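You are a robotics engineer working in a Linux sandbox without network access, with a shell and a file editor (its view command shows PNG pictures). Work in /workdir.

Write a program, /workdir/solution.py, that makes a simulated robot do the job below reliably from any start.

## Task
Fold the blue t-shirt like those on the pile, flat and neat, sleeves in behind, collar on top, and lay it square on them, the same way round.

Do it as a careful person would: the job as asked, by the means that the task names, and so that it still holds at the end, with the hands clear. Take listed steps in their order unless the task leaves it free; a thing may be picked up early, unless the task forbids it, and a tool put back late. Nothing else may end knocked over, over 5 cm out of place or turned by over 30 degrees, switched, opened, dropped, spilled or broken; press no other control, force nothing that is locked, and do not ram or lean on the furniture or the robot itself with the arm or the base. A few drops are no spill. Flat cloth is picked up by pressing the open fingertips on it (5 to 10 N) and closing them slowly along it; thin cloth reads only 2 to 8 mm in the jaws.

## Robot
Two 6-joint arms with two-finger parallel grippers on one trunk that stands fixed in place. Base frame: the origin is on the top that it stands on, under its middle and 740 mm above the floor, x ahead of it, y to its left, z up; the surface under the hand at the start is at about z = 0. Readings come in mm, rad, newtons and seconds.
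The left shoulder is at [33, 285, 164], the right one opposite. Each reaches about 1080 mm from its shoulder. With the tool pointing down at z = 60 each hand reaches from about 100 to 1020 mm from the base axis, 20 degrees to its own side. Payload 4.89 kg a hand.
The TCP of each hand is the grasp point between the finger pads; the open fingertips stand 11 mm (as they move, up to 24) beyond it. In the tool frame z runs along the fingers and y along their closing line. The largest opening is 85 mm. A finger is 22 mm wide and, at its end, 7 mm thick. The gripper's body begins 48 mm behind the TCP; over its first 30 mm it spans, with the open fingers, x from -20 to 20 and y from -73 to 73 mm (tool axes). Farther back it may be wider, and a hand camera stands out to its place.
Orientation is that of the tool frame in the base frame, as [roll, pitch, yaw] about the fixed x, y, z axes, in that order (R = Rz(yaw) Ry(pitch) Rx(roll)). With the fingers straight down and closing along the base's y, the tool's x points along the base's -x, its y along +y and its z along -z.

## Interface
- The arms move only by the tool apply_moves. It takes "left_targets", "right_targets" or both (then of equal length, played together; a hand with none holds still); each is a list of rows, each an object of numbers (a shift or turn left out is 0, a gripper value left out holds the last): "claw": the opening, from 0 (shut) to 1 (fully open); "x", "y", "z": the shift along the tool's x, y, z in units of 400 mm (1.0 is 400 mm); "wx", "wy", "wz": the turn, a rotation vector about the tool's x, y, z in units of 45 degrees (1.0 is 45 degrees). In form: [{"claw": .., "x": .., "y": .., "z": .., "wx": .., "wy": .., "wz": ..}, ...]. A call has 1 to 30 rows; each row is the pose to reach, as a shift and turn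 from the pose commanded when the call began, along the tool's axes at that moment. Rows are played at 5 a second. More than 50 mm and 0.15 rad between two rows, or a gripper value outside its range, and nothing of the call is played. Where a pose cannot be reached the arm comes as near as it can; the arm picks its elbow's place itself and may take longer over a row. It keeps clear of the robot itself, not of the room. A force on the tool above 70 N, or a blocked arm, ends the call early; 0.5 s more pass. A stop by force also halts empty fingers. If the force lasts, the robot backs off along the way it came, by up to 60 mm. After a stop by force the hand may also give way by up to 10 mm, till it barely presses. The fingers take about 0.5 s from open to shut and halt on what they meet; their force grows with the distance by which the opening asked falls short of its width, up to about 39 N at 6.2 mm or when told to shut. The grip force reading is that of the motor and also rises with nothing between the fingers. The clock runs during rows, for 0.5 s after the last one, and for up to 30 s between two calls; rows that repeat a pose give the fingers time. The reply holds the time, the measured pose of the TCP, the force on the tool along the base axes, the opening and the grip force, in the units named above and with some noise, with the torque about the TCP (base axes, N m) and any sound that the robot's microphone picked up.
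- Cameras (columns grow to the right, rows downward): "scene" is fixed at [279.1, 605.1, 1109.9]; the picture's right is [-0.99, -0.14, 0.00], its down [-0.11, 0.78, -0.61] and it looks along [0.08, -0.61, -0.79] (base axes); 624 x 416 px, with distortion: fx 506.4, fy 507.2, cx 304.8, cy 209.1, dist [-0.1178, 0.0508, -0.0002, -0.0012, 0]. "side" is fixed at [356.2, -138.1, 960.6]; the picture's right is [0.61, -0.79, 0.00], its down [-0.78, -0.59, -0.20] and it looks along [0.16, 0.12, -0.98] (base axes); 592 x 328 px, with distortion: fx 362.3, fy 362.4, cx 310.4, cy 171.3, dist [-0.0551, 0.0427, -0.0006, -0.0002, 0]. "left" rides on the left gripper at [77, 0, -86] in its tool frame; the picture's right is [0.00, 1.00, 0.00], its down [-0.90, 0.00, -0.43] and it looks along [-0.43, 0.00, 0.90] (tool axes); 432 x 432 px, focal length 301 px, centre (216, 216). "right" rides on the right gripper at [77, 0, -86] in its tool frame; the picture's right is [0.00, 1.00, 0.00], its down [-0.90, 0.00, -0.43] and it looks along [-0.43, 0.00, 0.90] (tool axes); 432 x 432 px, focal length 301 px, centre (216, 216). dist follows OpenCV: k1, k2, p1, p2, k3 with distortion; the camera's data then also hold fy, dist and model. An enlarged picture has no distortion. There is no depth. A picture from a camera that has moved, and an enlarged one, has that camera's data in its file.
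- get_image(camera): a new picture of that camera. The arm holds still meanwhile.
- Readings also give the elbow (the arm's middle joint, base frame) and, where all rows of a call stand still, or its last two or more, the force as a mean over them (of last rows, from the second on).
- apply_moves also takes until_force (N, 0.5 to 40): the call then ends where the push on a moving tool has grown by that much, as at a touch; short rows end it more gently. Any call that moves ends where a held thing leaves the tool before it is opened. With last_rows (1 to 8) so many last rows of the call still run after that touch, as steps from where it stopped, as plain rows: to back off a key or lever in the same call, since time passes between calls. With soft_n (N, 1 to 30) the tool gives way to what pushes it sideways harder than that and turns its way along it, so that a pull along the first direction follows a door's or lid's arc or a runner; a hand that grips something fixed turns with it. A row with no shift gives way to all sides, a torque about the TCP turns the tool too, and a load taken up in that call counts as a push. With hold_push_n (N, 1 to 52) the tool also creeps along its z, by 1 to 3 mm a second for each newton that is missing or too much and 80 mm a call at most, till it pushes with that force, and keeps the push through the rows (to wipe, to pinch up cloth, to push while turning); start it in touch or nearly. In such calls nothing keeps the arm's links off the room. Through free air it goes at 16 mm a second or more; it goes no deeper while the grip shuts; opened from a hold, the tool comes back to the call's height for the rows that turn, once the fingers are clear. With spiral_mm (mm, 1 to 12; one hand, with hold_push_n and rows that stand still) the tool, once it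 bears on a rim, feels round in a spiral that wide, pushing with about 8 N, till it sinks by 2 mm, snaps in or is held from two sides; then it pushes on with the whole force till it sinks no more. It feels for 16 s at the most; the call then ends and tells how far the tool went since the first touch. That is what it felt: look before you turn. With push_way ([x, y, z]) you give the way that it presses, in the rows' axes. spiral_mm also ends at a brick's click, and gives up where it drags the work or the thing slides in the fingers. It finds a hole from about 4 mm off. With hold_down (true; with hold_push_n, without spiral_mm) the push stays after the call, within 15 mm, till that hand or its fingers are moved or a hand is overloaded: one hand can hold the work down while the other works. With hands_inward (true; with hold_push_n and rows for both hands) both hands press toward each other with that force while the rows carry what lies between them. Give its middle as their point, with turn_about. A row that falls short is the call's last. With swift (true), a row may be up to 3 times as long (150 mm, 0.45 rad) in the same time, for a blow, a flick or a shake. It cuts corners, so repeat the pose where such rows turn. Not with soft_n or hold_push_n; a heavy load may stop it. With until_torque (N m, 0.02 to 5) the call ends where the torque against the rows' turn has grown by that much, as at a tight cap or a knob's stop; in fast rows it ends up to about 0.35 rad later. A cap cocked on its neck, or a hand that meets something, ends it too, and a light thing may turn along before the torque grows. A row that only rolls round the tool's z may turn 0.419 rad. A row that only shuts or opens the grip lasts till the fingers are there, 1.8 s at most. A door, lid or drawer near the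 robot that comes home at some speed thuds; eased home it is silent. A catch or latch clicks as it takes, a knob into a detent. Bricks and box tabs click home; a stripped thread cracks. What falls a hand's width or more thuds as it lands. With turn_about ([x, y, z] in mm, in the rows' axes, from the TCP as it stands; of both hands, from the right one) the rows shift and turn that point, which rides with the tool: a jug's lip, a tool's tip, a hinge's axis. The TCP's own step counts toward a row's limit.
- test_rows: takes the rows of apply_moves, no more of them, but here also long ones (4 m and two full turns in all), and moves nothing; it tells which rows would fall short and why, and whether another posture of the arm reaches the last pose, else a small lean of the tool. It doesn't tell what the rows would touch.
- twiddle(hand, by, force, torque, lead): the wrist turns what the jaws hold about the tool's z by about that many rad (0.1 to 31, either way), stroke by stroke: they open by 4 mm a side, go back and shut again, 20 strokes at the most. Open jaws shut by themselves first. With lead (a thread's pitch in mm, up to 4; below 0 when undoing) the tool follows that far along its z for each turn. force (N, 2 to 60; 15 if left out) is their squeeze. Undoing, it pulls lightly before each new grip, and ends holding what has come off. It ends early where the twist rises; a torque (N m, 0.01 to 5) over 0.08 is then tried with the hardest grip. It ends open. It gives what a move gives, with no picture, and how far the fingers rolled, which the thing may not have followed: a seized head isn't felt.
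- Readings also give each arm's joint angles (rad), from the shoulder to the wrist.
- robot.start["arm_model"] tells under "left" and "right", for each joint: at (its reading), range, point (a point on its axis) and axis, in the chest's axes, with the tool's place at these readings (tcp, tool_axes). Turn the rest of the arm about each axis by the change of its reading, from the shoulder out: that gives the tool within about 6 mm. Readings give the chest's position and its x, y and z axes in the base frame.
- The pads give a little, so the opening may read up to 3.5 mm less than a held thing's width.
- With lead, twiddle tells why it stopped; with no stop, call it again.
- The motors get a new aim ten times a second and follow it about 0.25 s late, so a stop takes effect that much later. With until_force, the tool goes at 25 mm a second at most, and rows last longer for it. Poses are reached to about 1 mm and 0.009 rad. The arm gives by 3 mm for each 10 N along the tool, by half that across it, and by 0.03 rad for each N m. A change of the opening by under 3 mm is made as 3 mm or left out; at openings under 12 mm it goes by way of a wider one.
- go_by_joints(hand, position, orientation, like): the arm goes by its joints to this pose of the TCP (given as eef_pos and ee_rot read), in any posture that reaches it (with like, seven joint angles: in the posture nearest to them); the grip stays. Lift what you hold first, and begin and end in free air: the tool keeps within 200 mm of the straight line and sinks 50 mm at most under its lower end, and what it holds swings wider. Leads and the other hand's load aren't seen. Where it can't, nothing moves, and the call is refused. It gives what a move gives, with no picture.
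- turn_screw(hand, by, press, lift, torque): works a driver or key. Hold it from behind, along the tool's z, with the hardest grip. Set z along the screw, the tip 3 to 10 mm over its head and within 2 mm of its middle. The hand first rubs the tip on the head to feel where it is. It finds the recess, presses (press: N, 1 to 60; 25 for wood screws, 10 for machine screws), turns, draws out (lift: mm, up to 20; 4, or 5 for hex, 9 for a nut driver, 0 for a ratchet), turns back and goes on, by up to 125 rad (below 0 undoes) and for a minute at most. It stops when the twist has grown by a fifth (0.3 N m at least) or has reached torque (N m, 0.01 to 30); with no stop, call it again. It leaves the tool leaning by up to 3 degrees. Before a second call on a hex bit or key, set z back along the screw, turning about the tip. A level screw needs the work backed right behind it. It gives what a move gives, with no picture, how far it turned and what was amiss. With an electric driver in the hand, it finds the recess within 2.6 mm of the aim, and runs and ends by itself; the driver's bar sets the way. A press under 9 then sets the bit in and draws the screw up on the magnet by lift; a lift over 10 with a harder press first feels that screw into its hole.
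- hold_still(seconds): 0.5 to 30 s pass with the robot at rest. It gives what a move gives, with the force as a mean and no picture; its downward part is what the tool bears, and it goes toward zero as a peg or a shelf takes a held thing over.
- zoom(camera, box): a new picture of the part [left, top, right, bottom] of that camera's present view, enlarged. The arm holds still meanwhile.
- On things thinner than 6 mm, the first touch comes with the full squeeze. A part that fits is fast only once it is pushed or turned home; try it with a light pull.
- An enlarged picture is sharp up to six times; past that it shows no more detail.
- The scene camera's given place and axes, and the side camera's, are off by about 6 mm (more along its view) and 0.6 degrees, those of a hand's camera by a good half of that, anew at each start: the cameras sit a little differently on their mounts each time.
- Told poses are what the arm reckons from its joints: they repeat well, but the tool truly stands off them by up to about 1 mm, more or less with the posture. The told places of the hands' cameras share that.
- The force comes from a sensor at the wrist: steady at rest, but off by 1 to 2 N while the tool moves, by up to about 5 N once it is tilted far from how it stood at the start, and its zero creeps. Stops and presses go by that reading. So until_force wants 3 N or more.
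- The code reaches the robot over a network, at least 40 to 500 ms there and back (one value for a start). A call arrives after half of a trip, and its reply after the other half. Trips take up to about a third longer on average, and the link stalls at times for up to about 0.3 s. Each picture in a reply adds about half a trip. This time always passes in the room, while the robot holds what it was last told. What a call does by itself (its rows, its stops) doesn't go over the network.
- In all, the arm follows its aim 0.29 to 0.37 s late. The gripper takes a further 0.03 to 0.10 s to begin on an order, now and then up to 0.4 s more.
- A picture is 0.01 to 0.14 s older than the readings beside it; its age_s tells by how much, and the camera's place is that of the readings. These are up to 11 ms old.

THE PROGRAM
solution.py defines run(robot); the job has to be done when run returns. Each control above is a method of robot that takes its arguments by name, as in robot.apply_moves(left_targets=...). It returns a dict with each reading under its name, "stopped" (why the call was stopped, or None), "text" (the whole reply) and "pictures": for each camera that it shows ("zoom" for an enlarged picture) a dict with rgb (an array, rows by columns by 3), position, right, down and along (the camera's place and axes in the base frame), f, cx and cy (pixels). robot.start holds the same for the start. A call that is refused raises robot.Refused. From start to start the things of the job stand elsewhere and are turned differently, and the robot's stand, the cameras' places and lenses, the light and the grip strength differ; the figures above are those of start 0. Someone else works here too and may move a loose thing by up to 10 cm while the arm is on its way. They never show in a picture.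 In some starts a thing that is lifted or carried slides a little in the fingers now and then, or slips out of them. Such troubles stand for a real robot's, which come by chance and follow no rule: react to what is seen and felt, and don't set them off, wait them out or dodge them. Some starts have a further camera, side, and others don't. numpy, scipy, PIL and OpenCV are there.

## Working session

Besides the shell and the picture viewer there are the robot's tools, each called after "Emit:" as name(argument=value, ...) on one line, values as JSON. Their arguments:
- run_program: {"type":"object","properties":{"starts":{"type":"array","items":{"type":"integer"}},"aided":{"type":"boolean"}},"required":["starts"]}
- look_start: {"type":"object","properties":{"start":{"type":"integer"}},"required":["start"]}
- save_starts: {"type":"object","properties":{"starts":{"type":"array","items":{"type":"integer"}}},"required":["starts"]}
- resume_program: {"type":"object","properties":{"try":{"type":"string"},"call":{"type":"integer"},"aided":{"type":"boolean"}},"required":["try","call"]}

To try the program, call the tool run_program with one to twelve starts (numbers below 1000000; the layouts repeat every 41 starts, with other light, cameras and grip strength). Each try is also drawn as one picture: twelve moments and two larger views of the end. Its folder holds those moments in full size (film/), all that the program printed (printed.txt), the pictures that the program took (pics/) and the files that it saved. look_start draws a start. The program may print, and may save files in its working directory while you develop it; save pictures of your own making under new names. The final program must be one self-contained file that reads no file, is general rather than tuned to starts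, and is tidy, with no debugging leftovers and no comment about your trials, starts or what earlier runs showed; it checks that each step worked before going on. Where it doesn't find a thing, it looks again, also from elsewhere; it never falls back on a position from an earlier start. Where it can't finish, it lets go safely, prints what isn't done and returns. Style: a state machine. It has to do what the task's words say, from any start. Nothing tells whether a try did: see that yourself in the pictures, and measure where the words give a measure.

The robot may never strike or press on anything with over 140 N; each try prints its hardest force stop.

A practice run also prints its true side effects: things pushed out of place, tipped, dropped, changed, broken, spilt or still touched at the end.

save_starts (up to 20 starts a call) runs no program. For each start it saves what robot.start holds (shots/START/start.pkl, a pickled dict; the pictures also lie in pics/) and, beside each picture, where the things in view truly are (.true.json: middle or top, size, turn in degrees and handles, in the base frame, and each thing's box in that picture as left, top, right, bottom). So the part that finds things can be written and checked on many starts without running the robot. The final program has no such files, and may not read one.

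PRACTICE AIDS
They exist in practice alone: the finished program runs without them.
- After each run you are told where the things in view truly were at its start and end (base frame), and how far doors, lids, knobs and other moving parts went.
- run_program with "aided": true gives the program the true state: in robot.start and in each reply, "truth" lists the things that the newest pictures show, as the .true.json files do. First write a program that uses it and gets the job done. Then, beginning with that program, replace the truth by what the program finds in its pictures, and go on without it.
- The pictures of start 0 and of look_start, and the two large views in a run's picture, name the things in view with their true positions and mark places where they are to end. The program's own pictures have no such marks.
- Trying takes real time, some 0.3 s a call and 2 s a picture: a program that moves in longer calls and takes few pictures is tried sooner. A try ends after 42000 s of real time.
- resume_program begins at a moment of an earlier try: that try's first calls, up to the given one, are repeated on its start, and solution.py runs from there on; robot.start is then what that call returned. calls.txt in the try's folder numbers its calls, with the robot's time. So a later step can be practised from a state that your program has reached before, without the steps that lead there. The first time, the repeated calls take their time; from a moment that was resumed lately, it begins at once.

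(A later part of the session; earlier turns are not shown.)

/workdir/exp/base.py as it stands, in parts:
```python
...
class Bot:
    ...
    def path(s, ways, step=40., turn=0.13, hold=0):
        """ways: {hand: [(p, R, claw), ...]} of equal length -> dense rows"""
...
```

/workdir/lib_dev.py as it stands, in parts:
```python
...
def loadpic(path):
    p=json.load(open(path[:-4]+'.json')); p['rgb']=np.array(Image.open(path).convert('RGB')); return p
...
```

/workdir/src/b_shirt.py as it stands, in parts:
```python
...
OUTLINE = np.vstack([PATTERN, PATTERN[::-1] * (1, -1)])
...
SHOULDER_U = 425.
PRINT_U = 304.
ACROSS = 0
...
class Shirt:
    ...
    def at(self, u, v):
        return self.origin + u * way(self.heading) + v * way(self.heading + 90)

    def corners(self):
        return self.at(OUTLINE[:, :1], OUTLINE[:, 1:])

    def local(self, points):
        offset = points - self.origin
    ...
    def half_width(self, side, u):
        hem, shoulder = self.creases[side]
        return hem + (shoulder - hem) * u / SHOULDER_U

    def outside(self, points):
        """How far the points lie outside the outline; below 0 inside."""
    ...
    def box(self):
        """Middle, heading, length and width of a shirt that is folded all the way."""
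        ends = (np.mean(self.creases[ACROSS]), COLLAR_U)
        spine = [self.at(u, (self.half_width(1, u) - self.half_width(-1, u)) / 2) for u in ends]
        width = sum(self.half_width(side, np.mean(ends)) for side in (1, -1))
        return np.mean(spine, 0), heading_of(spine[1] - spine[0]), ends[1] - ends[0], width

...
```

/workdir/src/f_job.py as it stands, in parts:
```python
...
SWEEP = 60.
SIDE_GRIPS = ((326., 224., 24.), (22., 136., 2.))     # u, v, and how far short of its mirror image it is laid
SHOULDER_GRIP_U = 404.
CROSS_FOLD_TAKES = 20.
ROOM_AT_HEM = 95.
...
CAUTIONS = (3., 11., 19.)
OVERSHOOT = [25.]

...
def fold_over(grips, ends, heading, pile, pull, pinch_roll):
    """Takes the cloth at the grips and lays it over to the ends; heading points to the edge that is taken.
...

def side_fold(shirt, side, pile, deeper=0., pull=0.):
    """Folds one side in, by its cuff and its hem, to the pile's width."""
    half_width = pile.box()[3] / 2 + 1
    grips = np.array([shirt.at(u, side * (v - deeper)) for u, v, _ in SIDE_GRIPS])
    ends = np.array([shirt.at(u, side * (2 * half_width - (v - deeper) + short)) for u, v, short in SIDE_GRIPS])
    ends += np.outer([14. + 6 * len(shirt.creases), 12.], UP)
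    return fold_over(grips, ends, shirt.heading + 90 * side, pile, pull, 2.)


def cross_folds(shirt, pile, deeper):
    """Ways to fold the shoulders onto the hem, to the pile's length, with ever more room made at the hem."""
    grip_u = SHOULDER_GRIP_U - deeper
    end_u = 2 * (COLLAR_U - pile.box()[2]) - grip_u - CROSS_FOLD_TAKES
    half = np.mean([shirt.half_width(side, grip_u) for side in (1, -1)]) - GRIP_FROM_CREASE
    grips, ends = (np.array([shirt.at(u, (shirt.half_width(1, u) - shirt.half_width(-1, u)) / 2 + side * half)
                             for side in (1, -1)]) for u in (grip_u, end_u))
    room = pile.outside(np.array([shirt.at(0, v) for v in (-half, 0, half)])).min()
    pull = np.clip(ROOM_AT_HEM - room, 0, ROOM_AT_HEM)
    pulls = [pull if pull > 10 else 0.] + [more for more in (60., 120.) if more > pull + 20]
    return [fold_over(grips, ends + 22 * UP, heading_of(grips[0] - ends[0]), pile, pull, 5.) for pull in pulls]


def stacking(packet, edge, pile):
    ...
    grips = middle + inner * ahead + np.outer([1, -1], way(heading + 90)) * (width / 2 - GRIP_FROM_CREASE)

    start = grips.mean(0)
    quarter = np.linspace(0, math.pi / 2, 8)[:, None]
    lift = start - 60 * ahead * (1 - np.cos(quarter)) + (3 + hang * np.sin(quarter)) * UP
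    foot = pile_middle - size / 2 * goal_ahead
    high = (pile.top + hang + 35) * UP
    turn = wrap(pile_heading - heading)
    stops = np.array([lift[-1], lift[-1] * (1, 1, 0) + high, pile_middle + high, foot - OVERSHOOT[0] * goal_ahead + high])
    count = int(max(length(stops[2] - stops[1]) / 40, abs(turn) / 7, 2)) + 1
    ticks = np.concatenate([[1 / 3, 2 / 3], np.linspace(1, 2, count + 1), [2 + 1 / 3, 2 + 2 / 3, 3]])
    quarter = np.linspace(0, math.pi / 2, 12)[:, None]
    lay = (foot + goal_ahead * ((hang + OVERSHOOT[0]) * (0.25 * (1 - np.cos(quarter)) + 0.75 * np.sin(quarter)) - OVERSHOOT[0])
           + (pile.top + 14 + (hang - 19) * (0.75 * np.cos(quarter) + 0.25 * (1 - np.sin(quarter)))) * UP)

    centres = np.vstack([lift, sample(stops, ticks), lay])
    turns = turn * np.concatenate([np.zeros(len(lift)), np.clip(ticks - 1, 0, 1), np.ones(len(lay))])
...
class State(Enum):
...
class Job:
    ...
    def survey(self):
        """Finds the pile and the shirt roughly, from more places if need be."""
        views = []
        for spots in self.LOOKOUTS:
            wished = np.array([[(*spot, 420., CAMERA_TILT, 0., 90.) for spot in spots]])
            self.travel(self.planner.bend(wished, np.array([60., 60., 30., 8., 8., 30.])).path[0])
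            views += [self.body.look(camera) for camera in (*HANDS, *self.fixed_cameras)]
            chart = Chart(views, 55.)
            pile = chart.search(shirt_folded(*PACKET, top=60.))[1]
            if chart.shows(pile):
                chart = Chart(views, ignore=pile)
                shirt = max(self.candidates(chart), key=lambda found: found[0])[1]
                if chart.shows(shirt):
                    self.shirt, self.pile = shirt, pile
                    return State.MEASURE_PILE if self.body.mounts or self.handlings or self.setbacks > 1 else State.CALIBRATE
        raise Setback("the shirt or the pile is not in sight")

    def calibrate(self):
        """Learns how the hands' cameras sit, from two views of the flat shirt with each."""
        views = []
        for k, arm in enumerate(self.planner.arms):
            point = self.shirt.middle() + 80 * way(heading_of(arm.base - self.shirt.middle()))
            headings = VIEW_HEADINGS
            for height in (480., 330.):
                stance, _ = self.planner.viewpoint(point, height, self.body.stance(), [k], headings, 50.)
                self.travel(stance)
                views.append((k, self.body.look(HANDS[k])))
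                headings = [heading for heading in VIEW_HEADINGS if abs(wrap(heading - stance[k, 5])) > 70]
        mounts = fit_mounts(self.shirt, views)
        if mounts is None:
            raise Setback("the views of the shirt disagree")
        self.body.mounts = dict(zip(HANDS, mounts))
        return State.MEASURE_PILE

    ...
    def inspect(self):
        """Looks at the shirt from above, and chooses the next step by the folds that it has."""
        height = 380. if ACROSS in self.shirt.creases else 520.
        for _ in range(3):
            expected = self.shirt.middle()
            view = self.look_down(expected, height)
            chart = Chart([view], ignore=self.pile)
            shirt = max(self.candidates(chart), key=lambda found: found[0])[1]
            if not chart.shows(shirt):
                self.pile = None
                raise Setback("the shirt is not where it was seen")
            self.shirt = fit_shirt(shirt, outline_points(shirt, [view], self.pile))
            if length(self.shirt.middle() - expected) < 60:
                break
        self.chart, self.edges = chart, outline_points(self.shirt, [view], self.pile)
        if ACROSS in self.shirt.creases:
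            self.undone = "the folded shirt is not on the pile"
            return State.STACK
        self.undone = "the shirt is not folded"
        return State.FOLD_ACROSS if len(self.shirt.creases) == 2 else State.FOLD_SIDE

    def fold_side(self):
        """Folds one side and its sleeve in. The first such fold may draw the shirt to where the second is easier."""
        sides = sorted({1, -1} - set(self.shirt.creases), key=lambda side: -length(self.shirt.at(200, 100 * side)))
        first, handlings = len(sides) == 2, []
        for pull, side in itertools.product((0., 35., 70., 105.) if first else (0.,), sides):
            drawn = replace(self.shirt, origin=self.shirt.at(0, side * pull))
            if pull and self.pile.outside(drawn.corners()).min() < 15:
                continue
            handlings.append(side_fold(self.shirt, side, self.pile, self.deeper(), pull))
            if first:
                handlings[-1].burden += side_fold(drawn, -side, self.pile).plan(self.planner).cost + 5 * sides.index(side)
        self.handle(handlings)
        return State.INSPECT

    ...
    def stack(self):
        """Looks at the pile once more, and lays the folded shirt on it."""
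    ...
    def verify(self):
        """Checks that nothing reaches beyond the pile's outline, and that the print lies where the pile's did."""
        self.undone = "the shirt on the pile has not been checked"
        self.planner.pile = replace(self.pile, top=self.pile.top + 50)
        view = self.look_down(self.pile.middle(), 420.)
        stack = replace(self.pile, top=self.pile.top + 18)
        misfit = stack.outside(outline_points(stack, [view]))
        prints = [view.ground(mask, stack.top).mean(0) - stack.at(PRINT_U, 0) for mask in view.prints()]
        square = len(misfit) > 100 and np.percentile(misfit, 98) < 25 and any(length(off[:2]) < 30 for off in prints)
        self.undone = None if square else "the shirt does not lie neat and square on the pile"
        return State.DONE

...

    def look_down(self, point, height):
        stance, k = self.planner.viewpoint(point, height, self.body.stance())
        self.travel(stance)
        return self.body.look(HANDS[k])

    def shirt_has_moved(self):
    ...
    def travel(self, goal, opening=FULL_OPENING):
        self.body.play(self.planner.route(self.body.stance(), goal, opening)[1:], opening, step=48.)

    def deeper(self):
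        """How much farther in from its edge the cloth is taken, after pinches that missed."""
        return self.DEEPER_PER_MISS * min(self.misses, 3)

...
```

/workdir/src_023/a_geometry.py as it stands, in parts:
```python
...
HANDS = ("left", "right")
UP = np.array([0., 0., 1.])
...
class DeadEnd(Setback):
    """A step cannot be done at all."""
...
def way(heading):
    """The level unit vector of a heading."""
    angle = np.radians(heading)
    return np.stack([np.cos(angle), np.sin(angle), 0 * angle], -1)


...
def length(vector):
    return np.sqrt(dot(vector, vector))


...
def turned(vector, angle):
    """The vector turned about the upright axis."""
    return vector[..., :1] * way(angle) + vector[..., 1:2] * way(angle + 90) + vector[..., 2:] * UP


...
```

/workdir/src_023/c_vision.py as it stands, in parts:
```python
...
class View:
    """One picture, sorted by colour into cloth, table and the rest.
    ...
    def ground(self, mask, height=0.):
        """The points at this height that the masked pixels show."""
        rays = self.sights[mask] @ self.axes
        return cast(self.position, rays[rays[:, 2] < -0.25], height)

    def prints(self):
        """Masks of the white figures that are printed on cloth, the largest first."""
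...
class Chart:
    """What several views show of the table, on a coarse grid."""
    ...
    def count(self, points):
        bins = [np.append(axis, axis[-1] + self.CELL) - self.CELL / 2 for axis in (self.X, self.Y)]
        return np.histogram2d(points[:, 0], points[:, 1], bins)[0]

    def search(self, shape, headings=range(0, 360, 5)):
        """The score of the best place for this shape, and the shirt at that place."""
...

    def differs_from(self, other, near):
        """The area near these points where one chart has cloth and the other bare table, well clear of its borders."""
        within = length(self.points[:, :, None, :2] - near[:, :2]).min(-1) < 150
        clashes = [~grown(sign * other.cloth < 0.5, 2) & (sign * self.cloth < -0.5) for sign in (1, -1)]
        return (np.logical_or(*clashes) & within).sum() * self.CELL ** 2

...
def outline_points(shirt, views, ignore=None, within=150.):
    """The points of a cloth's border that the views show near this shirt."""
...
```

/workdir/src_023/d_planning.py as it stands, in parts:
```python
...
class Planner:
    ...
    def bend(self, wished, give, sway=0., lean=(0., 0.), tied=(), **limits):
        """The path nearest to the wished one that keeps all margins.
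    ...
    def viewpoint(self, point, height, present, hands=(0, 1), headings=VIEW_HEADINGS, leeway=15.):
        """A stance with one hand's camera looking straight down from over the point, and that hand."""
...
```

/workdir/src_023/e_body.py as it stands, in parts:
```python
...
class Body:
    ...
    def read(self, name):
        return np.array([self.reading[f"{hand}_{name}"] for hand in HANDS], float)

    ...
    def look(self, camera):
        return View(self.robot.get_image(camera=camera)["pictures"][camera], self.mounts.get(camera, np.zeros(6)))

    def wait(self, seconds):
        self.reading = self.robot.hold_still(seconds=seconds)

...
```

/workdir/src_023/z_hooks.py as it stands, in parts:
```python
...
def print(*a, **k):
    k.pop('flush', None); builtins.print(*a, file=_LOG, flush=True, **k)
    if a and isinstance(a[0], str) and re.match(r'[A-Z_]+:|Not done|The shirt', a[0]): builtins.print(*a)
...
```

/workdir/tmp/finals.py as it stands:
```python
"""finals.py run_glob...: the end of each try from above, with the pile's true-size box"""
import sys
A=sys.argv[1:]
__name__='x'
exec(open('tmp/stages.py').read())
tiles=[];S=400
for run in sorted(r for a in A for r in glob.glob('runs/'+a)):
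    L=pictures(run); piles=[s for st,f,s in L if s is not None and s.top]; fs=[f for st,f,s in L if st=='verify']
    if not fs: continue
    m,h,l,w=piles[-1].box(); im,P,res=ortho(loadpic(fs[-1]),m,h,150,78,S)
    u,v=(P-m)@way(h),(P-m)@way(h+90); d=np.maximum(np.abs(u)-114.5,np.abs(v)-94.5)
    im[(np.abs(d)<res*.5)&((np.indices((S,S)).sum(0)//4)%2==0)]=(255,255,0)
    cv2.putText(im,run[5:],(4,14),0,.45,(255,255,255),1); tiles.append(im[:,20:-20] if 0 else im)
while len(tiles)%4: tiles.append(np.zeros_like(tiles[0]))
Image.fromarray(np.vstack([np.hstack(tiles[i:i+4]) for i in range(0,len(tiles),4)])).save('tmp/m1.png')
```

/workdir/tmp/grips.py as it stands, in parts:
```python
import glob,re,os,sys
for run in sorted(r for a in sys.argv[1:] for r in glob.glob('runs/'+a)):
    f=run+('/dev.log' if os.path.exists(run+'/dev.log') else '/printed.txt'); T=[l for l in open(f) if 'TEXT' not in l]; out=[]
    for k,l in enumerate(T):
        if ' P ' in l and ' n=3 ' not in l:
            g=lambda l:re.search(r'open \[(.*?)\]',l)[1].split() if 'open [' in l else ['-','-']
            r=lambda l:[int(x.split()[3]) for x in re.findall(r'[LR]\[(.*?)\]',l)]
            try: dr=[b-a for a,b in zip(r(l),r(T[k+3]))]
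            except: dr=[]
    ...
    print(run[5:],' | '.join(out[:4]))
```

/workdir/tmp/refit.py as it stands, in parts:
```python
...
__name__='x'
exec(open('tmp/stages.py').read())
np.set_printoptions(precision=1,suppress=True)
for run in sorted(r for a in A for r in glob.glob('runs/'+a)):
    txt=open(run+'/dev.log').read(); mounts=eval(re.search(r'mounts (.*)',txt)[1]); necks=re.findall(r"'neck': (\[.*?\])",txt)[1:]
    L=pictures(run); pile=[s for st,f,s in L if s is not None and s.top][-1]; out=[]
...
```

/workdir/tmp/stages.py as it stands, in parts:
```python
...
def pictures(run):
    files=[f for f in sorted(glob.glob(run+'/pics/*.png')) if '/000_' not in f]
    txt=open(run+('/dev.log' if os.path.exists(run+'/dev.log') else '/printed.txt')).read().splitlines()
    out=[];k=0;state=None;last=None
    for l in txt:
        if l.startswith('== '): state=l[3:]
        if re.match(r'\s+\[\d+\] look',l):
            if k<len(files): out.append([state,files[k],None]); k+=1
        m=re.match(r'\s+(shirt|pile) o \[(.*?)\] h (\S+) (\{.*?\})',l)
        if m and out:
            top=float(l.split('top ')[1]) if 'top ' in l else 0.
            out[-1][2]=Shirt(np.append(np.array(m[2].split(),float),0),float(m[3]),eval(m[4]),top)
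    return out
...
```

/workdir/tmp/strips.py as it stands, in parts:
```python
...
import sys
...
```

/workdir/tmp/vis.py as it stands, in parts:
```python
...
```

Emit:
run_program(starts=[230,212,237,224,227,207,235,216,0,41,35,23], aided=true)

```text
start 230: the program ran to its end; ended at 202 s after 86 calls; force stops 0; side effects: none; picture: runs/024_start230/film.png
truly, at the start (base frame, mm): blue t-shirt middle [301.0, 56.0, 2.0], its own corners (two of the hem, then the upper outer ends) [[335.0, -228.0, 2.0], [43.0, -67.0, 2.0], [135.0, 278.0, 3.0], [577.0, 35.0, 3.0]], the middle of its top edge [398.0, 233.0, 2.0], 100% lying open
truly, at the end (base frame, mm): blue t-shirt middle [-95.0, -206.0, 76.0], its own corners (two of the hem, then the upper outer ends) [[-14.0, -258.0, 77.0], [-74.0, -303.0, 78.0], [-131.0, -240.0, 71.0], [-117.0, -215.0, 67.0]], the middle of its top edge [-39.0, -295.0, 64.0], 28% lying open; folded blue t-shirt middle [-91.0, -213.0, 52.0], turned -151.0 degrees; folded blue t-shirt middle [-88.0, -218.0, 31.0], turned -149.0 degrees; folded blue t-shirt middle [-95.0, -214.0, 10.0], turned -152.0 degrees
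The shirt lies folded on the pile.

start 212: the program ran to its end; ended at 226 s after 94 calls; force stops 0; side effects: none; picture: runs/024_start212/film.png
truly, at the start (base frame, mm): blue t-shirt middle [322.0, 30.0, 2.0], its own corners (two of the hem, then the upper outer ends) [[376.0, -250.0, 2.0], [74.0, -111.0, 2.0], [141.0, 240.0, 3.0], [599.0, 28.0, 3.0]], the middle of its top edge [407.0, 214.0, 2.0], 100% lying open
truly, at the end (base frame, mm): blue t-shirt middle [-73.0, -209.0, 75.0], its own corners (two of the hem, then the upper outer ends) [[-2.0, -283.0, 76.0], [-76.0, -302.0, 81.0], [-148.0, -243.0, 75.0], [-91.0, -233.0, 89.0]], the middle of its top edge [-37.0, -307.0, 64.0], 27% lying open; folded blue t-shirt middle [-77.0, -220.0, 52.0], turned -161.0 degrees; folded blue t-shirt middle [-70.0, -218.0, 31.0], turned -160.0 degrees; folded blue t-shirt middle [-77.0, -214.0, 10.0], turned -162.0 degrees
Not done: the shirt does not lie neat and square on the pile.

start 237: the program ran to its end; ended at 223 s after 87 calls; force stops 0; side effects: none; picture: runs/024_start237/film.png
truly, at the start (base frame, mm): blue t-shirt middle [304.0, 161.0, 2.0], its own corners (two of the hem, then the upper outer ends) [[498.0, -48.0, 2.0], [168.0, -89.0, 2.0], [40.0, 244.0, 3.0], [541.0, 306.0, 3.0]], the middle of its top edge [279.0, 362.0, 2.0], 100% lying open
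truly, at the end (base frame, mm): blue t-shirt middle [119.0, -222.0, 75.0], its own corners (two of the hem, then the upper outer ends) [[215.0, -194.0, 77.0], [195.0, -273.0, 76.0], [114.0, -288.0, 71.0], [140.0, -251.0, 67.0]], the middle of its top edge [226.0, -241.0, 64.0], 29% lying open; folded blue t-shirt middle [137.0, -224.0, 52.0], turned -99.0 degrees; folded blue t-shirt middle [142.0, -227.0, 31.0], turned -98.0 degrees; folded blue t-shirt middle [135.0, -233.0, 10.0], turned -101.0 degrees
The shirt lies folded on the pile.

start 224: the program ran to its end; ended at 209 s after 84 calls; force stops 0; side effects: none; picture: runs/024_start224/film.png
truly, at the start (base frame, mm): blue t-shirt middle [349.0, -19.0, 2.0], its own corners (two of the hem, then the upper outer ends) [[292.0, -299.0, 2.0], [66.0, -54.0, 2.0], [262.0, 244.0, 3.0], [605.0, -126.0, 3.0]], the middle of its top edge [498.0, 119.0, 2.0], 100% lying open
truly, at the end (base frame, mm): blue t-shirt middle [-72.0, -200.0, 75.0], its own corners (two of the hem, then the upper outer ends) [[4.0, -274.0, 73.0], [-53.0, -302.0, 82.0], [-56.0, -196.0, 67.0], [-95.0, -223.0, 78.0]], the middle of its top edge [-25.0, -291.0, 69.0], 27% lying open; folded blue t-shirt middle [-63.0, -213.0, 52.0], turned -153.0 degrees; folded blue t-shirt middle [-59.0, -216.0, 31.0], turned -152.0 degrees; folded blue t-shirt middle [-66.0, -213.0, 10.0], turned -154.0 degrees
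The shirt lies folded on the pile.

start 227: the program ran to its end; ended at 191 s after 88 calls; force stops 0; side effects: none; picture: runs/024_start227/film.png
truly, at the start (base frame, mm): blue t-shirt middle [518.0, -31.0, 2.0], its own corners (two of the hem, then the upper outer ends) [[663.0, -276.0, 2.0], [331.0, -247.0, 2.0], [276.0, 106.0, 3.0], [779.0, 61.0, 3.0]], the middle of its top edge [536.0, 171.0, 2.0], 100% lying open; folded blue t-shirt middle [321.0, -412.0, 52.0], turned -100.0 degrees; folded blue t-shirt middle [327.0, -415.0, 31.0], turned -99.0 degrees; folded blue t-shirt middle [320.0, -420.0, 10.0], turned -101.0 degrees
truly, at the end (base frame, mm): blue t-shirt middle [306.0, -407.0, 75.0], its own corners (two of the hem, then the upper outer ends) [[413.0, -392.0, 81.0], [398.0, -461.0, 75.0], [303.0, -466.0, 71.0], [309.0, -347.0, 71.0]], the middle of its top edge [410.0, -416.0, 76.0], 28% lying open; folded blue t-shirt middle [322.0, -412.0, 52.0], turned -100.0 degrees; folded blue t-shirt middle [327.0, -415.0, 31.0], turned -99.0 degrees; folded blue t-shirt middle [320.0, -420.0, 10.0], turned -101.0 degrees
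The shirt lies folded on the pile.

start 207: the program ran to its end; ended at 192 s after 88 calls; force stops 0; side effects: none; picture: runs/024_start207/film.png
truly, at the start (base frame, mm): blue t-shirt middle [387.0, -20.0, 2.0], its own corners (two of the hem, then the upper outer ends) [[590.0, -221.0, 2.0], [261.0, -276.0, 2.0], [119.0, 51.0, 3.0], [617.0, 135.0, 3.0]], the middle of its top edge [353.0, 180.0, 2.0], 100% lying open; folded blue t-shirt middle [296.0, -460.0, 52.0], turned -114.0 degrees; folded blue t-shirt middle [302.0, -456.0, 31.0], turned -112.0 degrees; folded blue t-shirt middle [294.0, -458.0, 10.0], turned -115.0 degrees
truly, at the end (base frame, mm): blue t-shirt middle [285.0, -457.0, 75.0], its own corners (two of the hem, then the upper outer ends) [[394.0, -457.0, 69.0], [362.0, -521.0, 81.0], [294.0, -457.0, 67.0], [289.0, -494.0, 83.0]], the middle of its top edge [377.0, -492.0, 68.0], 27% lying open; folded blue t-shirt middle [300.0, -462.0, 52.0], turned -113.0 degrees; folded blue t-shirt middle [305.0, -458.0, 31.0], turned -112.0 degrees; folded blue t-shirt middle [297.0, -460.0, 10.0], turned -115.0 degrees
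The shirt lies folded on the pile.

start 235: the program ran to its end; ended at 163 s after 86 calls; force stops 0; side effects: none; picture: runs/024_start235/film.png
truly, at the start (base frame, mm): blue t-shirt middle [383.0, 33.0, 2.0], its own corners (two of the hem, then the upper outer ends) [[536.0, -208.0, 2.0], [203.0, -188.0, 2.0], [138.0, 163.0, 3.0], [642.0, 133.0, 3.0]], the middle of its top edge [395.0, 235.0, 2.0], 100% lying open; folded blue t-shirt middle [374.0, -409.0, 52.0], turned -71.0 degrees; folded blue t-shirt middle [378.0, -403.0, 31.0], turned -70.0 degrees
truly, at the end (base frame, mm): blue t-shirt middle [360.0, -409.0, 74.0], its own corners (two of the hem, then the upper outer ends) [[443.0, -346.0, 76.0], [454.0, -417.0, 78.0], [379.0, -398.0, 67.0], [389.0, -446.0, 84.0]], the middle of its top edge [462.0, -379.0, 64.0], 27% lying open; folded blue t-shirt middle [378.0, -407.0, 52.0], turned -71.0 degrees; folded blue t-shirt middle [382.0, -402.0, 31.0], turned -70.0 degrees
The shirt lies folded on the pile.

start 216: the program ran to its end; ended at 182 s after 85 calls; force stops 0; side effects: none; picture: runs/024_start216/film.png
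truly, at the start (base frame, mm): blue t-shirt middle [310.0, 52.0, 2.0], its own corners (two of the hem, then the upper outer ends) [[595.0, 34.0, 2.0], [384.0, -224.0, 2.0], [62.0, -70.0, 3.0], [382.0, 320.0, 3.0]], the middle of its top edge [154.0, 181.0, 2.0], 100% lying open; folded blue t-shirt middle [562.0, -311.0, 52.0], turned -28.0 degrees; folded blue t-shirt middle [560.0, -303.0, 31.0], turned -27.0 degrees; folded blue t-shirt middle [562.0, -309.0, 10.0], turned -29.0 degrees
truly, at the end (base frame, mm): blue t-shirt middle [561.0, -321.0, 75.0], its own corners (two of the hem, then the upper outer ends) [[567.0, -213.0, 77.0], [637.0, -256.0, 78.0], [610.0, -338.0, 71.0], [611.0, -314.0, 81.0]], the middle of its top edge [617.0, -234.0, 65.0], 28% lying open; folded blue t-shirt middle [563.0, -308.0, 52.0], turned -28.0 degrees; folded blue t-shirt middle [561.0, -300.0, 31.0], turned -27.0 degrees; folded blue t-shirt middle [563.0, -306.0, 10.0], turned -29.0 degrees
The shirt lies folded on the pile.

start 0: the program ran to its end; ended at 218 s after 101 calls; force stops 0; side effects: none; picture: runs/024_start0/film.png
truly, at the start (base frame, mm): blue t-shirt middle [446.0, 24.0, 2.0], its own corners (two of the hem, then the upper outer ends) [[603.0, -214.0, 2.0], [270.0, -200.0, 2.0], [199.0, 149.0, 3.0], [703.0, 128.0, 3.0]], the middle of its top edge [455.0, 227.0, 2.0], 100% lying open; folded blue t-shirt middle [324.0, -409.0, 52.0], turned -92.0 degrees; folded blue t-shirt middle [330.0, -404.0, 31.0], turned -90.0 degrees
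truly, at the end (base frame, mm): blue t-shirt middle [311.0, -409.0, 74.0], its own corners (two of the hem, then the upper outer ends) [[404.0, -368.0, 73.0], [400.0, -447.0, 80.0], [329.0, -421.0, 67.0], [334.0, -440.0, 78.0]], the middle of its top edge [418.0, -420.0, 64.0], 28% lying open; folded blue t-shirt middle [327.0, -408.0, 52.0], turned -92.0 degrees; folded blue t-shirt middle [332.0, -404.0, 31.0], turned -91.0 degrees; folded blue t-shirt middle [326.0, -412.0, 10.0], turned -94.0 degrees
FOLD_SIDE: a hand has caught too little cloth
The shirt lies folded on the pile.

start 41: the program ran to its end; ended at 221 s after 112 calls; force stops 0; side effects: none; picture: runs/024_start41/film.png
truly, at the start (base frame, mm): blue t-shirt middle [446.0, 24.0, 2.0], its own corners (two of the hem, then the upper outer ends) [[603.0, -214.0, 2.0], [270.0, -200.0, 2.0], [199.0, 149.0, 3.0], [703.0, 128.0, 3.0]], the middle of its top edge [455.0, 227.0, 2.0], 100% lying open; folded blue t-shirt middle [324.0, -409.0, 52.0], turned -92.0 degrees; folded blue t-shirt middle [330.0, -404.0, 31.0], turned -90.0 degrees; folded blue t-shirt middle [324.0, -412.0, 10.0], turned -93.0 degrees
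truly, at the end (base frame, mm): blue t-shirt middle [446.0, 21.0, 3.0], its own corners (two of the hem, then the upper outer ends) [[580.0, -216.0, 2.0], [273.0, -202.0, 2.0], [204.0, 149.0, 2.0], [601.0, 123.0, 21.0]], the middle of its top edge [461.0, 223.0, 2.0], 100% lying open; folded blue t-shirt middle [324.0, -409.0, 52.0], turned -92.0 degrees; folded blue t-shirt middle [330.0, -404.0, 31.0], turned -90.0 degrees; folded blue t-shirt middle [324.0, -412.0, 10.0], turned -93.0 degrees
FOLD_SIDE: a move was stopped: slipped
FOLD_SIDE: a hand has caught too little cloth
FOLD_SIDE: a hand has caught too little cloth
FOLD_SIDE: a hand has caught too little cloth
FOLD_SIDE: a hand has caught too little cloth
FOLD_SIDE: a hand has caught too little cloth
FOLD_SIDE: a hand has caught too little cloth
Not done: the shirt is not folded.

start 35: the program ran to its end; ended at 186 s after 90 calls; force stops 0; side effects: none; picture: runs/024_start35/film.png
truly, at the start (base frame, mm): blue t-shirt middle [375.0, 25.0, 2.0], its own corners (two of the hem, then the upper outer ends) [[520.0, -220.0, 2.0], [188.0, -191.0, 2.0], [133.0, 162.0, 3.0], [636.0, 117.0, 3.0]], the middle of its top edge [392.0, 227.0, 2.0], 100% lying open; folded blue t-shirt middle [319.0, -408.0, 52.0], turned -82.0 degrees; folded blue t-shirt middle [326.0, -397.0, 31.0], turned -81.0 degrees; folded blue t-shirt middle [322.0, -405.0, 10.0], turned -83.0 degrees
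truly, at the end (base frame, mm): blue t-shirt middle [303.0, -410.0, 77.0], its own corners (two of the hem, then the upper outer ends) [[397.0, -357.0, 75.0], [406.0, -441.0, 85.0], [301.0, -424.0, 67.0], [291.0, -364.0, 71.0]], the middle of its top edge [398.0, -378.0, 73.0], 27% lying open; folded blue t-shirt middle [321.0, -409.0, 52.0], turned -82.0 degrees; folded blue t-shirt middle [327.0, -398.0, 31.0], turned -80.0 degrees; folded blue t-shirt middle [323.0, -405.0, 10.0], turned -83.0 degrees
The shirt lies folded on the pile.

start 23: the program ran to its end; ended at 264 s after 121 calls; force stops 0; side effects: none; picture: runs/024_start23/film.png
truly, at the start (base frame, mm): blue t-shirt middle [332.0, 5.0, 2.0], its own corners (two of the hem, then the upper outer ends) [[617.0, -10.0, 2.0], [409.0, -270.0, 2.0], [85.0, -121.0, 3.0], [401.0, 273.0, 3.0]], the middle of its top edge [174.0, 131.0, 2.0], 100% lying open; folded blue t-shirt middle [442.0, -473.0, 52.0], turned -22.0 degrees; folded blue t-shirt middle [442.0, -469.0, 31.0], turned -21.0 degrees; folded blue t-shirt middle [445.0, -475.0, 10.0], turned -23.0 degrees
truly, at the end (base frame, mm): blue t-shirt middle [421.0, -517.0, 92.0], its own corners (two of the hem, then the upper outer ends) [[497.0, -458.0, 73.0], [468.0, -507.0, 77.0], [432.0, -498.0, 111.0], [388.0, -507.0, 122.0]], the middle of its top edge [383.0, -433.0, 65.0], 16% lying open; folded blue t-shirt middle [442.0, -473.0, 52.0], turned -22.0 degrees; folded blue t-shirt middle [442.0, -469.0, 31.0], turned -21.0 degrees; folded blue t-shirt middle [445.0, -475.0, 10.0], turned -23.0 degrees
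STACK: a move was stopped: slipped
STACK: a hand has caught too little cloth
Not done: the shirt does not lie neat and square on the pile.
```

```bash
cd /workdir && export OMP_NUM_THREADS=1; python3 tmp/finals.py '024_*'; python3 -c "
from PIL import Image; im=Image.open('tmp/m1.png'); im.resize((1280,960),Image.LANCZOS).save('tmp/f024.png')"; python3 tmp/grips.py '024_start2??'; for r in runs/024_start2??; do echo ${r:14} $(grep -o "'top_z': [0-9]*" $r/dev.log | cut -d' ' -f2 | tail -4) $(grep "shirt o" $r/dev.log | tail -1 | grep -o " [0-9]*x[0-9]* "); done; R="024_start230 024_start212 024_start224 024_start237 024_start227 024_start235"; python3 tmp/strips.py 2 $R; cp tmp/m1.png tmp/m3.png;  python3 tmp/strips.py 3 $R; python3 -c "
from PIL import Image; import numpy as np
Image.fromarray(np.vstack([np.array(Image.open('tmp/m3.png')),np.array(Image.open('tmp/m1.png'))])).save('tmp/m3.png')"
```

```text
024_start207 3.9/4.8 | 3.9/3.9 | 3.9/4.4 | 8.1/9.2 r[-2, 0]d[-15, 28]
024_start212 3.1/4.7 | 4.4/5.2 | 3.9/2.3 | 7.3/6. r[-16, -12]d[5, -9]
024_start216 4.1/5.1 | 3.1/4.8 | 2./2.4 | 7.1/6.8
024_start224 2./4.3 | 2./4. | 5.9/2.9 | 6.5/7.2 r[13, 1]d[0, 1]
024_start227 4.1/4.1 | 3.5/4.1 | 2./4.3 | 8.1/7.2 r[-1, -1]d[-4, 16]
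024_start230 4./4.3 | 4./5. | 3.6/2.6 | 6.9/6.3 r[-13, 7]d[0, 5]
024_start235 4.1/4.8 | 4.1/4.8 | 6./2.4 | 6.9/6.9
024_start237 4./4.4 | 2.8/4.8 r[12, 0]d[-2, 0] | 2.8/6. | 6.8/7.2 r[-7, 14]d[6, -8]
207 21 24 36 99 220x192
212 21 23 40 96 217x197
216 20 24 36 95 223x193
224 25 33 42 102 219x194
227 19 22 44 97 217x193
230 21 23 37 101 220x195
235 20 22 34 94 223x191
237 21 28 36 94 223x199
```

View /workdir/tmp/f024.png

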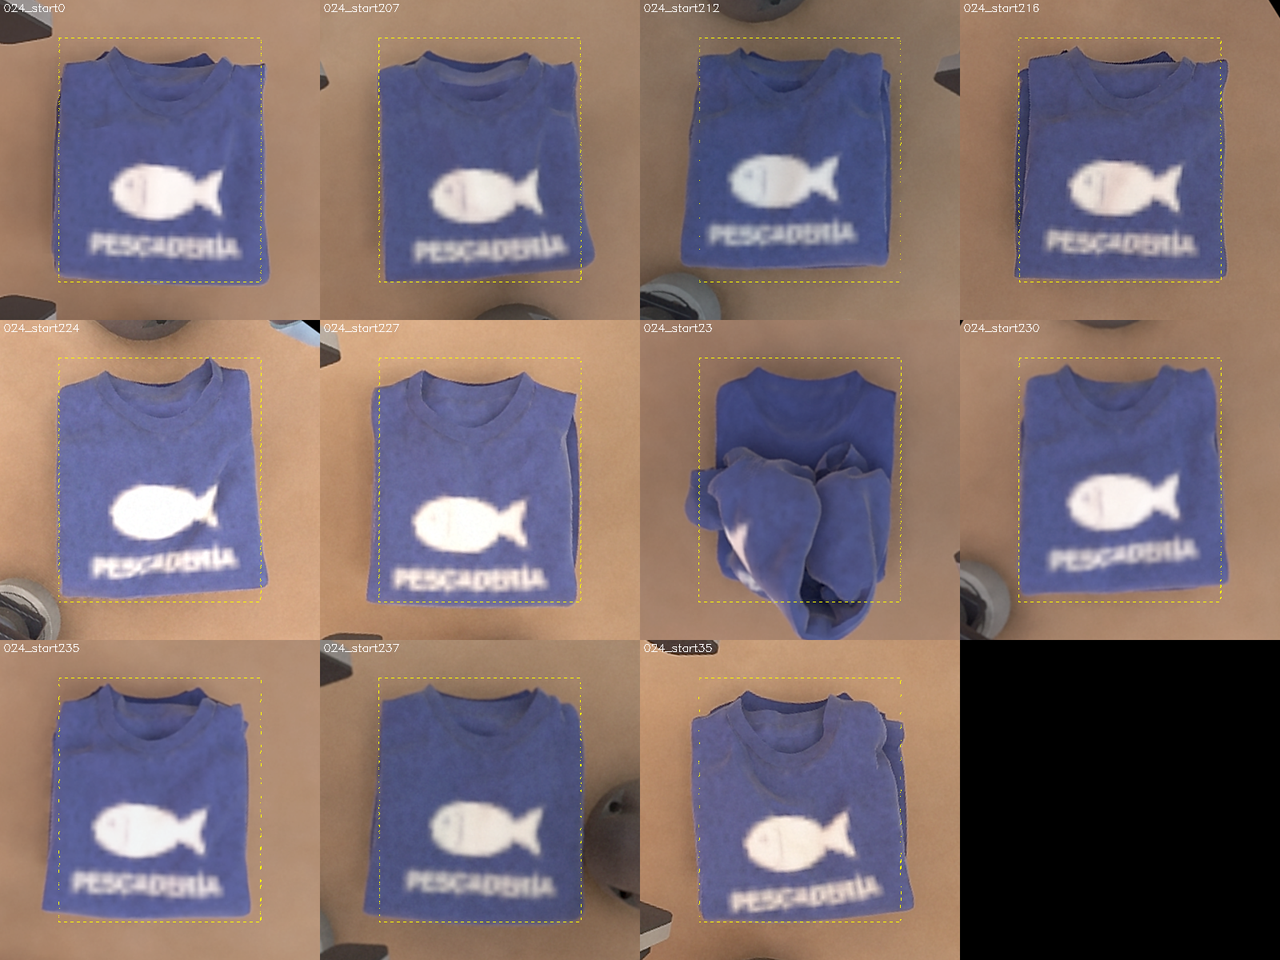

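View /workdir/tmp/m3.png

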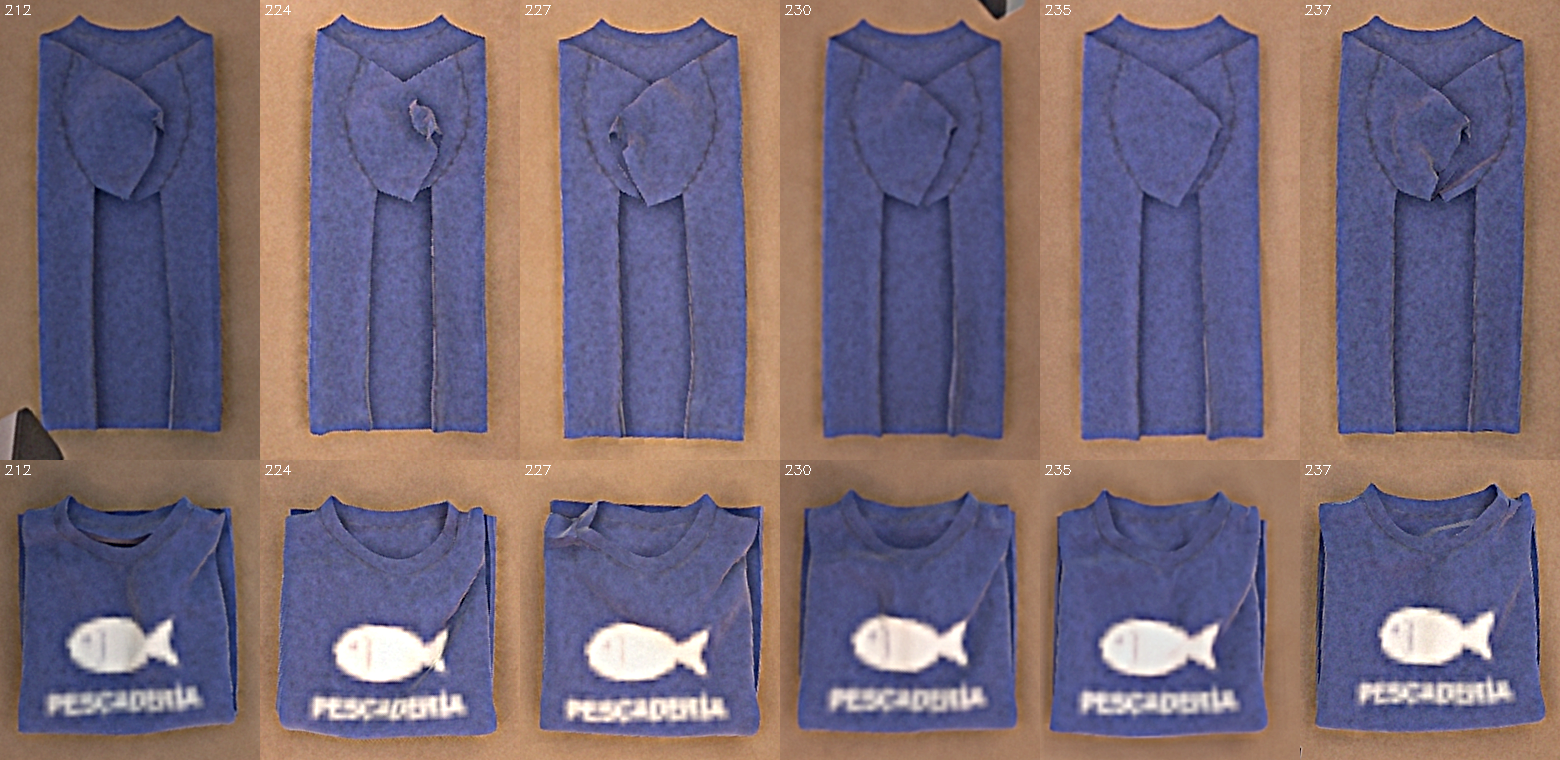

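```bash
cd /workdir && for s in 23 35 41; do grep "misfit" runs/024_start$s/dev.log | tail -3 | tr '\n' ' '; echo; done; echo; for r in runs/02[34]_start2??; do grep misfit $r/dev.log | tail -1; done | tr -d '[]' | awk '{if($3<a)a=$3; if($5>b)b=$5} END{print a,b}'
cp -r src src_024; python3 - <<'E'
def sub(f,a,b):
    s=open(f).read(); assert s.count(a)>=1,(f,a); open(f,'w').write(s.replace(a,b))
J='src/f_job.py'; V='src/c_vision.py'
sub(J,"OVERSHOOT = [25.]","OVERSHOOT = 25."); sub(J,"OVERSHOOT[0]","OVERSHOOT")
sub(J,"CROSS_FOLD_TAKES = 20.","CROSS_FOLD_TAKES = 29.")
sub(V,"""    def differs_from(""","""    def bare_stretch(self, point, direction):
        \"\"\"How far bare table reaches from the point in that direction.\"\"\"
        steps = np.arange(0., 100., self.CELL / 2)
        cells = (point + np.outer(steps, direction) - self.points[0, 0])[:, :2] / self.CELL
        return steps[np.argmax(map_coordinates(self.cloth, cells.T, order=1) > -0.3)]

    def differs_from(""")
s=open(J).read(); a=s.index("def side_fold("); b=s.index("def cross_folds(")
s=s[:a]+'''def side_fold(shirt, side, pile, deeper=0., pull=0.):
    """Folds one side in, by its cuff and its hem, to the pile's width."""
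    grip_v = SIDE_GRIPS_V - deeper
    grips = shirt.at(SIDE_GRIPS_U, side * grip_v)
    ends = shirt.at(SIDE_GRIPS_U, side * (pile.box()[3] - grip_v + SIDE_FOLD_TAKES))
    ends += np.outer([14. + 6 * len(shirt.creases), 12.], UP)
    return fold_over(grips, ends, shirt.heading + 90 * side, pile, pull, 2.)


'''+s[b:]
open(J,'w').write(s)
sub(J,"SIDE_GRIPS = ((326., 224., 24.), (22., 136., 2.))     # u, v, and how far short of its mirror image it is laid\n",
"SIDE_GRIPS_U = np.array([326., 22.])\nSIDE_GRIPS_V = np.array([224., 136.])\nSIDE_FOLD_TAKES = np.array([25., 1.])\n")
sub('src/b_shirt.py',"return self.origin + u * way(self.heading) + v * way(self.heading + 90)","return self.origin + np.multiply.outer(u, way(self.heading)) + np.multiply.outer(v, way(self.heading + 90))")
sub('src/b_shirt.py',"""    def corners(self):
        return self.at(OUTLINE[:, :1], OUTLINE[:, 1:])

""","")
sub(J,"drawn.corners()","drawn.at(*OUTLINE.T)")
sub(J,"side_fold(self.shirt, side, self.pile, self.deeper(), pull))","side_fold(self.shirt, side, self.pile, self.deeper() + self.turned_in(side), pull))")
sub(J,"""    def look_down(self, point, height):
        stance, k = self.planner.viewpoint(point, height, self.body.stance())
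        self.travel(stance)
        return self.body.look(HANDS[k])
""","""    def look_from(self, stance, k):
        self.travel(stance)
        self.body.wait(0.5)
        return self.body.look(HANDS[k])

    def look_down(self, point, height):
        return self.look_from(*self.planner.viewpoint(point, height, self.body.stance()))

    def turned_in(self, side):
        \"\"\"How far the cuff and the hem of this side lie inside the flat outline, if they clearly do.\"\"\"
        probes = self.shirt.at(SIDE_GRIPS_U, side * (SIDE_GRIPS_V + 15))
        bare = np.array([self.chart.bare_stretch(probe, way(self.shirt.heading - 90 * side)) for probe in probes])
        return np.where(bare > 0, bare + 15, 0.)
""")
sub(J,"""                self.travel(stance)
                views.append((k, self.body.look(HANDS[k])))
""","""                views.append((k, self.look_from(stance, k)))
""")
sub(J,"""        views = []
        for goal in (self.planner.bend(aside[None], np.array([30., 30., 15., 2., 2., 2.])).path[0], stance):
            self.travel(goal)
            views.append(self.body.look(HANDS[k]))
""","""        aside = self.planner.bend(aside[None], np.array([30., 30., 15., 2., 2., 2.])).path[0]
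        views = [self.look_from(goal, k) for goal in (aside, stance)]
""")
sub(J,"""        if ACROSS in self.shirt.creases:
            self.undone = "the folded shirt is not on the pile"
            return State.STACK
        self.undone = "the shirt is not folded"
        return State.FOLD_ACROSS if len(self.shirt.creases) == 2 else State.FOLD_SIDE
""","""        self.undone = "the shirt is not folded"
        if ACROSS not in self.shirt.creases:
            return State.FOLD_ACROSS if len(self.shirt.creases) == 2 else State.FOLD_SIDE
        if np.percentile(np.abs(self.shirt.outside(self.edges)), 90) > 25:
            raise DeadEnd("the shirt is crumpled")
        self.undone = "the folded shirt is not on the pile"
        return State.STACK
""")
sub(J,"""        misfit = stack.outside(outline_points(stack, [view]))
""","""        middle, heading, size, _ = stack.box()
        halves = size / 2, (stack.half_width(1, SHOULDER_U) + stack.half_width(-1, SHOULDER_U)) / 2
        misfit = (np.abs(turned(outline_points(stack, [view]) - middle, -heading)[:, :2]) - halves).max(1)
""")
sub(J,"np.percentile(misfit, 98) < 25","np.percentile(misfit, 99) < 22")
sub(J,"beyond the pile's outline,","beyond the pile's edges,")
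E
export OMP_NUM_THREADS=1; (python3 tmp/mock2.py 0 11 > tmp/mA.txt 2>&1 &  python3 tmp/mock2.py 22 > tmp/mB.txt 2>&1; wait); cat tmp/mA.txt tmp/mB.txt | sed -e 's/\[[-0-9. ]*\] \[[-0-9. ]*\] top//'
```

```text
   misfit [-3.5 -2.3 -0.   2.2  4.8]    misfit [-17.3 -10.2  -0.1   5.7   8.6]    misfit [-19.8 -11.2  -0.1   5.3  11.1] 
   misfit [-3.7 -2.3 -0.2  1.7  2.5]    misfit [-4.  -2.4 -0.   2.3  3.9]    misfit [-7.7 -3.5  0.   2.9  4.2] 
   misfit [-46.5 -22.   -1.1   1.7   2.8]    misfit [-46.8 -21.3  -1.2   1.7   3. ]    misfit [-47.5 -21.2  -1.2   1.8   2.9] 

-4.1 5.2
     2 option 0 pull 0 cost 43+0 m 9 r0 [-6. -8.] 2s
The shirt lies folded on the pile.
0 calls 83 rows 481 worst (6, 'Ltwist', 54)  59.0 end [104, 104] 11s
     1 option 0 pull 0 cost 28+0 m 9 r0 [6. 0.] 0s
     2 option 0 pull 14 cost 123+7 m 8 r0 [-11.  -2.] 17s
The shirt lies folded on the pile.
11 calls 81 rows 513 worst (-34, 'Lwall:fore', 1)  58.7 end [104, 104] 30s
     0 option 3 pull 35 cost 0+22 m 24 r0 [0. 0.] 5s
     2 option 1 pull 60 cost 85+30 m 7 r0 [ -3. -10.] 6s
The shirt lies folded on the pile.
22 calls 84 rows 484 worst (6, 'pair:w3-w2', 77)  59.0 end [104, 104] 22s
```

```bash
cd /workdir && cat > tmp/checks.py <<'E'
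"""checks.py run_glob...: packet and end checks, and the end's extents against the pile's box"""
import sys
A=sys.argv[1:]
__name__='x'
exec(open('tmp/stages.py').read())
for run in sorted(r for a in A for r in glob.glob('runs/'+a)):
    txt=open(run+('/dev.log' if os.path.exists(run+'/dev.log') else '/printed.txt')).read(); mounts=eval(re.search(r'mounts (.*)',txt)[1])
    L=pictures(run); pile=[s for st,f,s in L if s is not None and s.top][-1]; V=lambda f:View(loadpic(f),np.array(mounts['left' if 'left' in f else 'right'])); out=run[5:].replace('_start',' ')
    for f,s in [(f,s) for st,f,s in L if st=='inspect' and s is not None and ACROSS in s.creases]:
        v=V(f); ch=Chart([v],ignore=pile); out+=f" | print {ch.printed[s.outside(ch.points)<0].sum():.0f} m90 {np.percentile(np.abs(s.outside(outline_points(s,[v],pile))),90):.1f}"
    for f in [f for st,f,s in L if st=='verify']:
        v=V(f); st=replace(pile,top=pile.top+28); m,h,l,_=st.box(); w=st.half_width(1,425)+st.half_width(-1,425); p=turned(outline_points(st,[v])-m,-h)[:,:2]
        lo,hi=np.percentile(p,[.7,99.3],axis=0); pr=[length((v.ground(k,st.top).mean(0)-st.at(PRINT_U,0))[:2]) for k in v.prints()]
        out+=f" || pile {l:.0f}x{w:.0f} over {np.percentile((np.abs(p)-(l/2,w/2)).max(1),99):.0f} size {hi[0]-lo[0]:.0f}x{hi[1]-lo[1]:.0f} mid {(hi[0]+lo[0])/2:.0f},{(hi[1]+lo[1])/2:.0f} print {min(pr+[99]):.0f}"
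    print(out)
E
python3 tmp/checks.py 022_start233 '023_*' '024_*'
```

```text
022 233 | print 94 m90 2.4 || pile 224x187 over 19 size 229x206 mid 5,9 print 16
023 207 | print 108 m90 2.4 || pile 226x191 over 9 size 223x204 mid -5,3 print 7
023 209 | print 98 m90 2.5 || pile 228x191 over 5 size 230x200 mid -1,-0 print 5
023 212 | print 85 m90 2.1 || pile 226x190 over 11 size 232x210 mid 1,-1 print 7
023 224 | print 101 m90 2.4 || pile 229x194 over 5 size 225x201 mid 1,2 print 8
023 227 | print 107 m90 3.4 || pile 226x189 over 5 size 226x198 mid -5,-1 print 2
023 228 | print 97 m90 2.9 || pile 226x188 over 8 size 215x198 mid -3,3 print 12
023 229 | print 107 m90 4.2 || pile 226x189 over 7 size 218x200 mid -4,-2 print 4
023 230 | print 109 m90 3.7 || pile 226x189 over 22 size 236x218 mid 1,-7 print 17
023 232 | print 105 m90 2.4 || pile 226x190 over 7 size 219x200 mid -5,-2 print 8
023 233 | print 100 m90 2.2 || pile 224x187 over 7 size 221x199 mid -5,-1 print 6
023 237 | print 103 m90 2.2 || pile 226x187 over 15 size 225x206 mid -5,5 print 3
023 240 | print 103 m90 3.0 || pile 226x188 over 12 size 217x201 mid -3,5 print 12
024 0 | print 105 m90 3.2 || pile 227x190 over 10 size 227x208 mid -5,1 print 9
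024 207 | print 104 m90 2.2 || pile 226x190 over 13 size 217x205 mid -4,-5 print 5
024 212 | print 60 m90 3.1 || pile 227x190 over 16 size 214x204 mid -1,9 print 17
024 216 | print 105 m90 1.7 || pile 226x187 over 9 size 216x199 mid -4,-4 print 11
024 224 | print 85 m90 3.7 || pile 224x189 over 12 size 228x202 mid 1,-6 print 10
024 227 | print 107 m90 3.3 || pile 226x189 over 8 size 221x199 mid -8,4 print 9
024 23 | print 98 m90 2.2 | print 0 m90 7.4 | print 0 m90 8.6 || pile 225x190 over 48 size 262x200 mid -30,10 print 99
024 230 | print 101 m90 2.0 || pile 226x188 over 9 size 220x202 mid -1,-3 print 15
024 235 | print 105 m90 2.5 || pile 226x188 over 12 size 223x199 mid -3,7 print 8
024 237 | print 102 m90 2.6 || pile 228x189 over 14 size 224x208 mid -5,5 print 10
024 35 | print 100 m90 3.2 || pile 226x188 over 15 size 220x213 mid -5,-2 print 3
024 41
```

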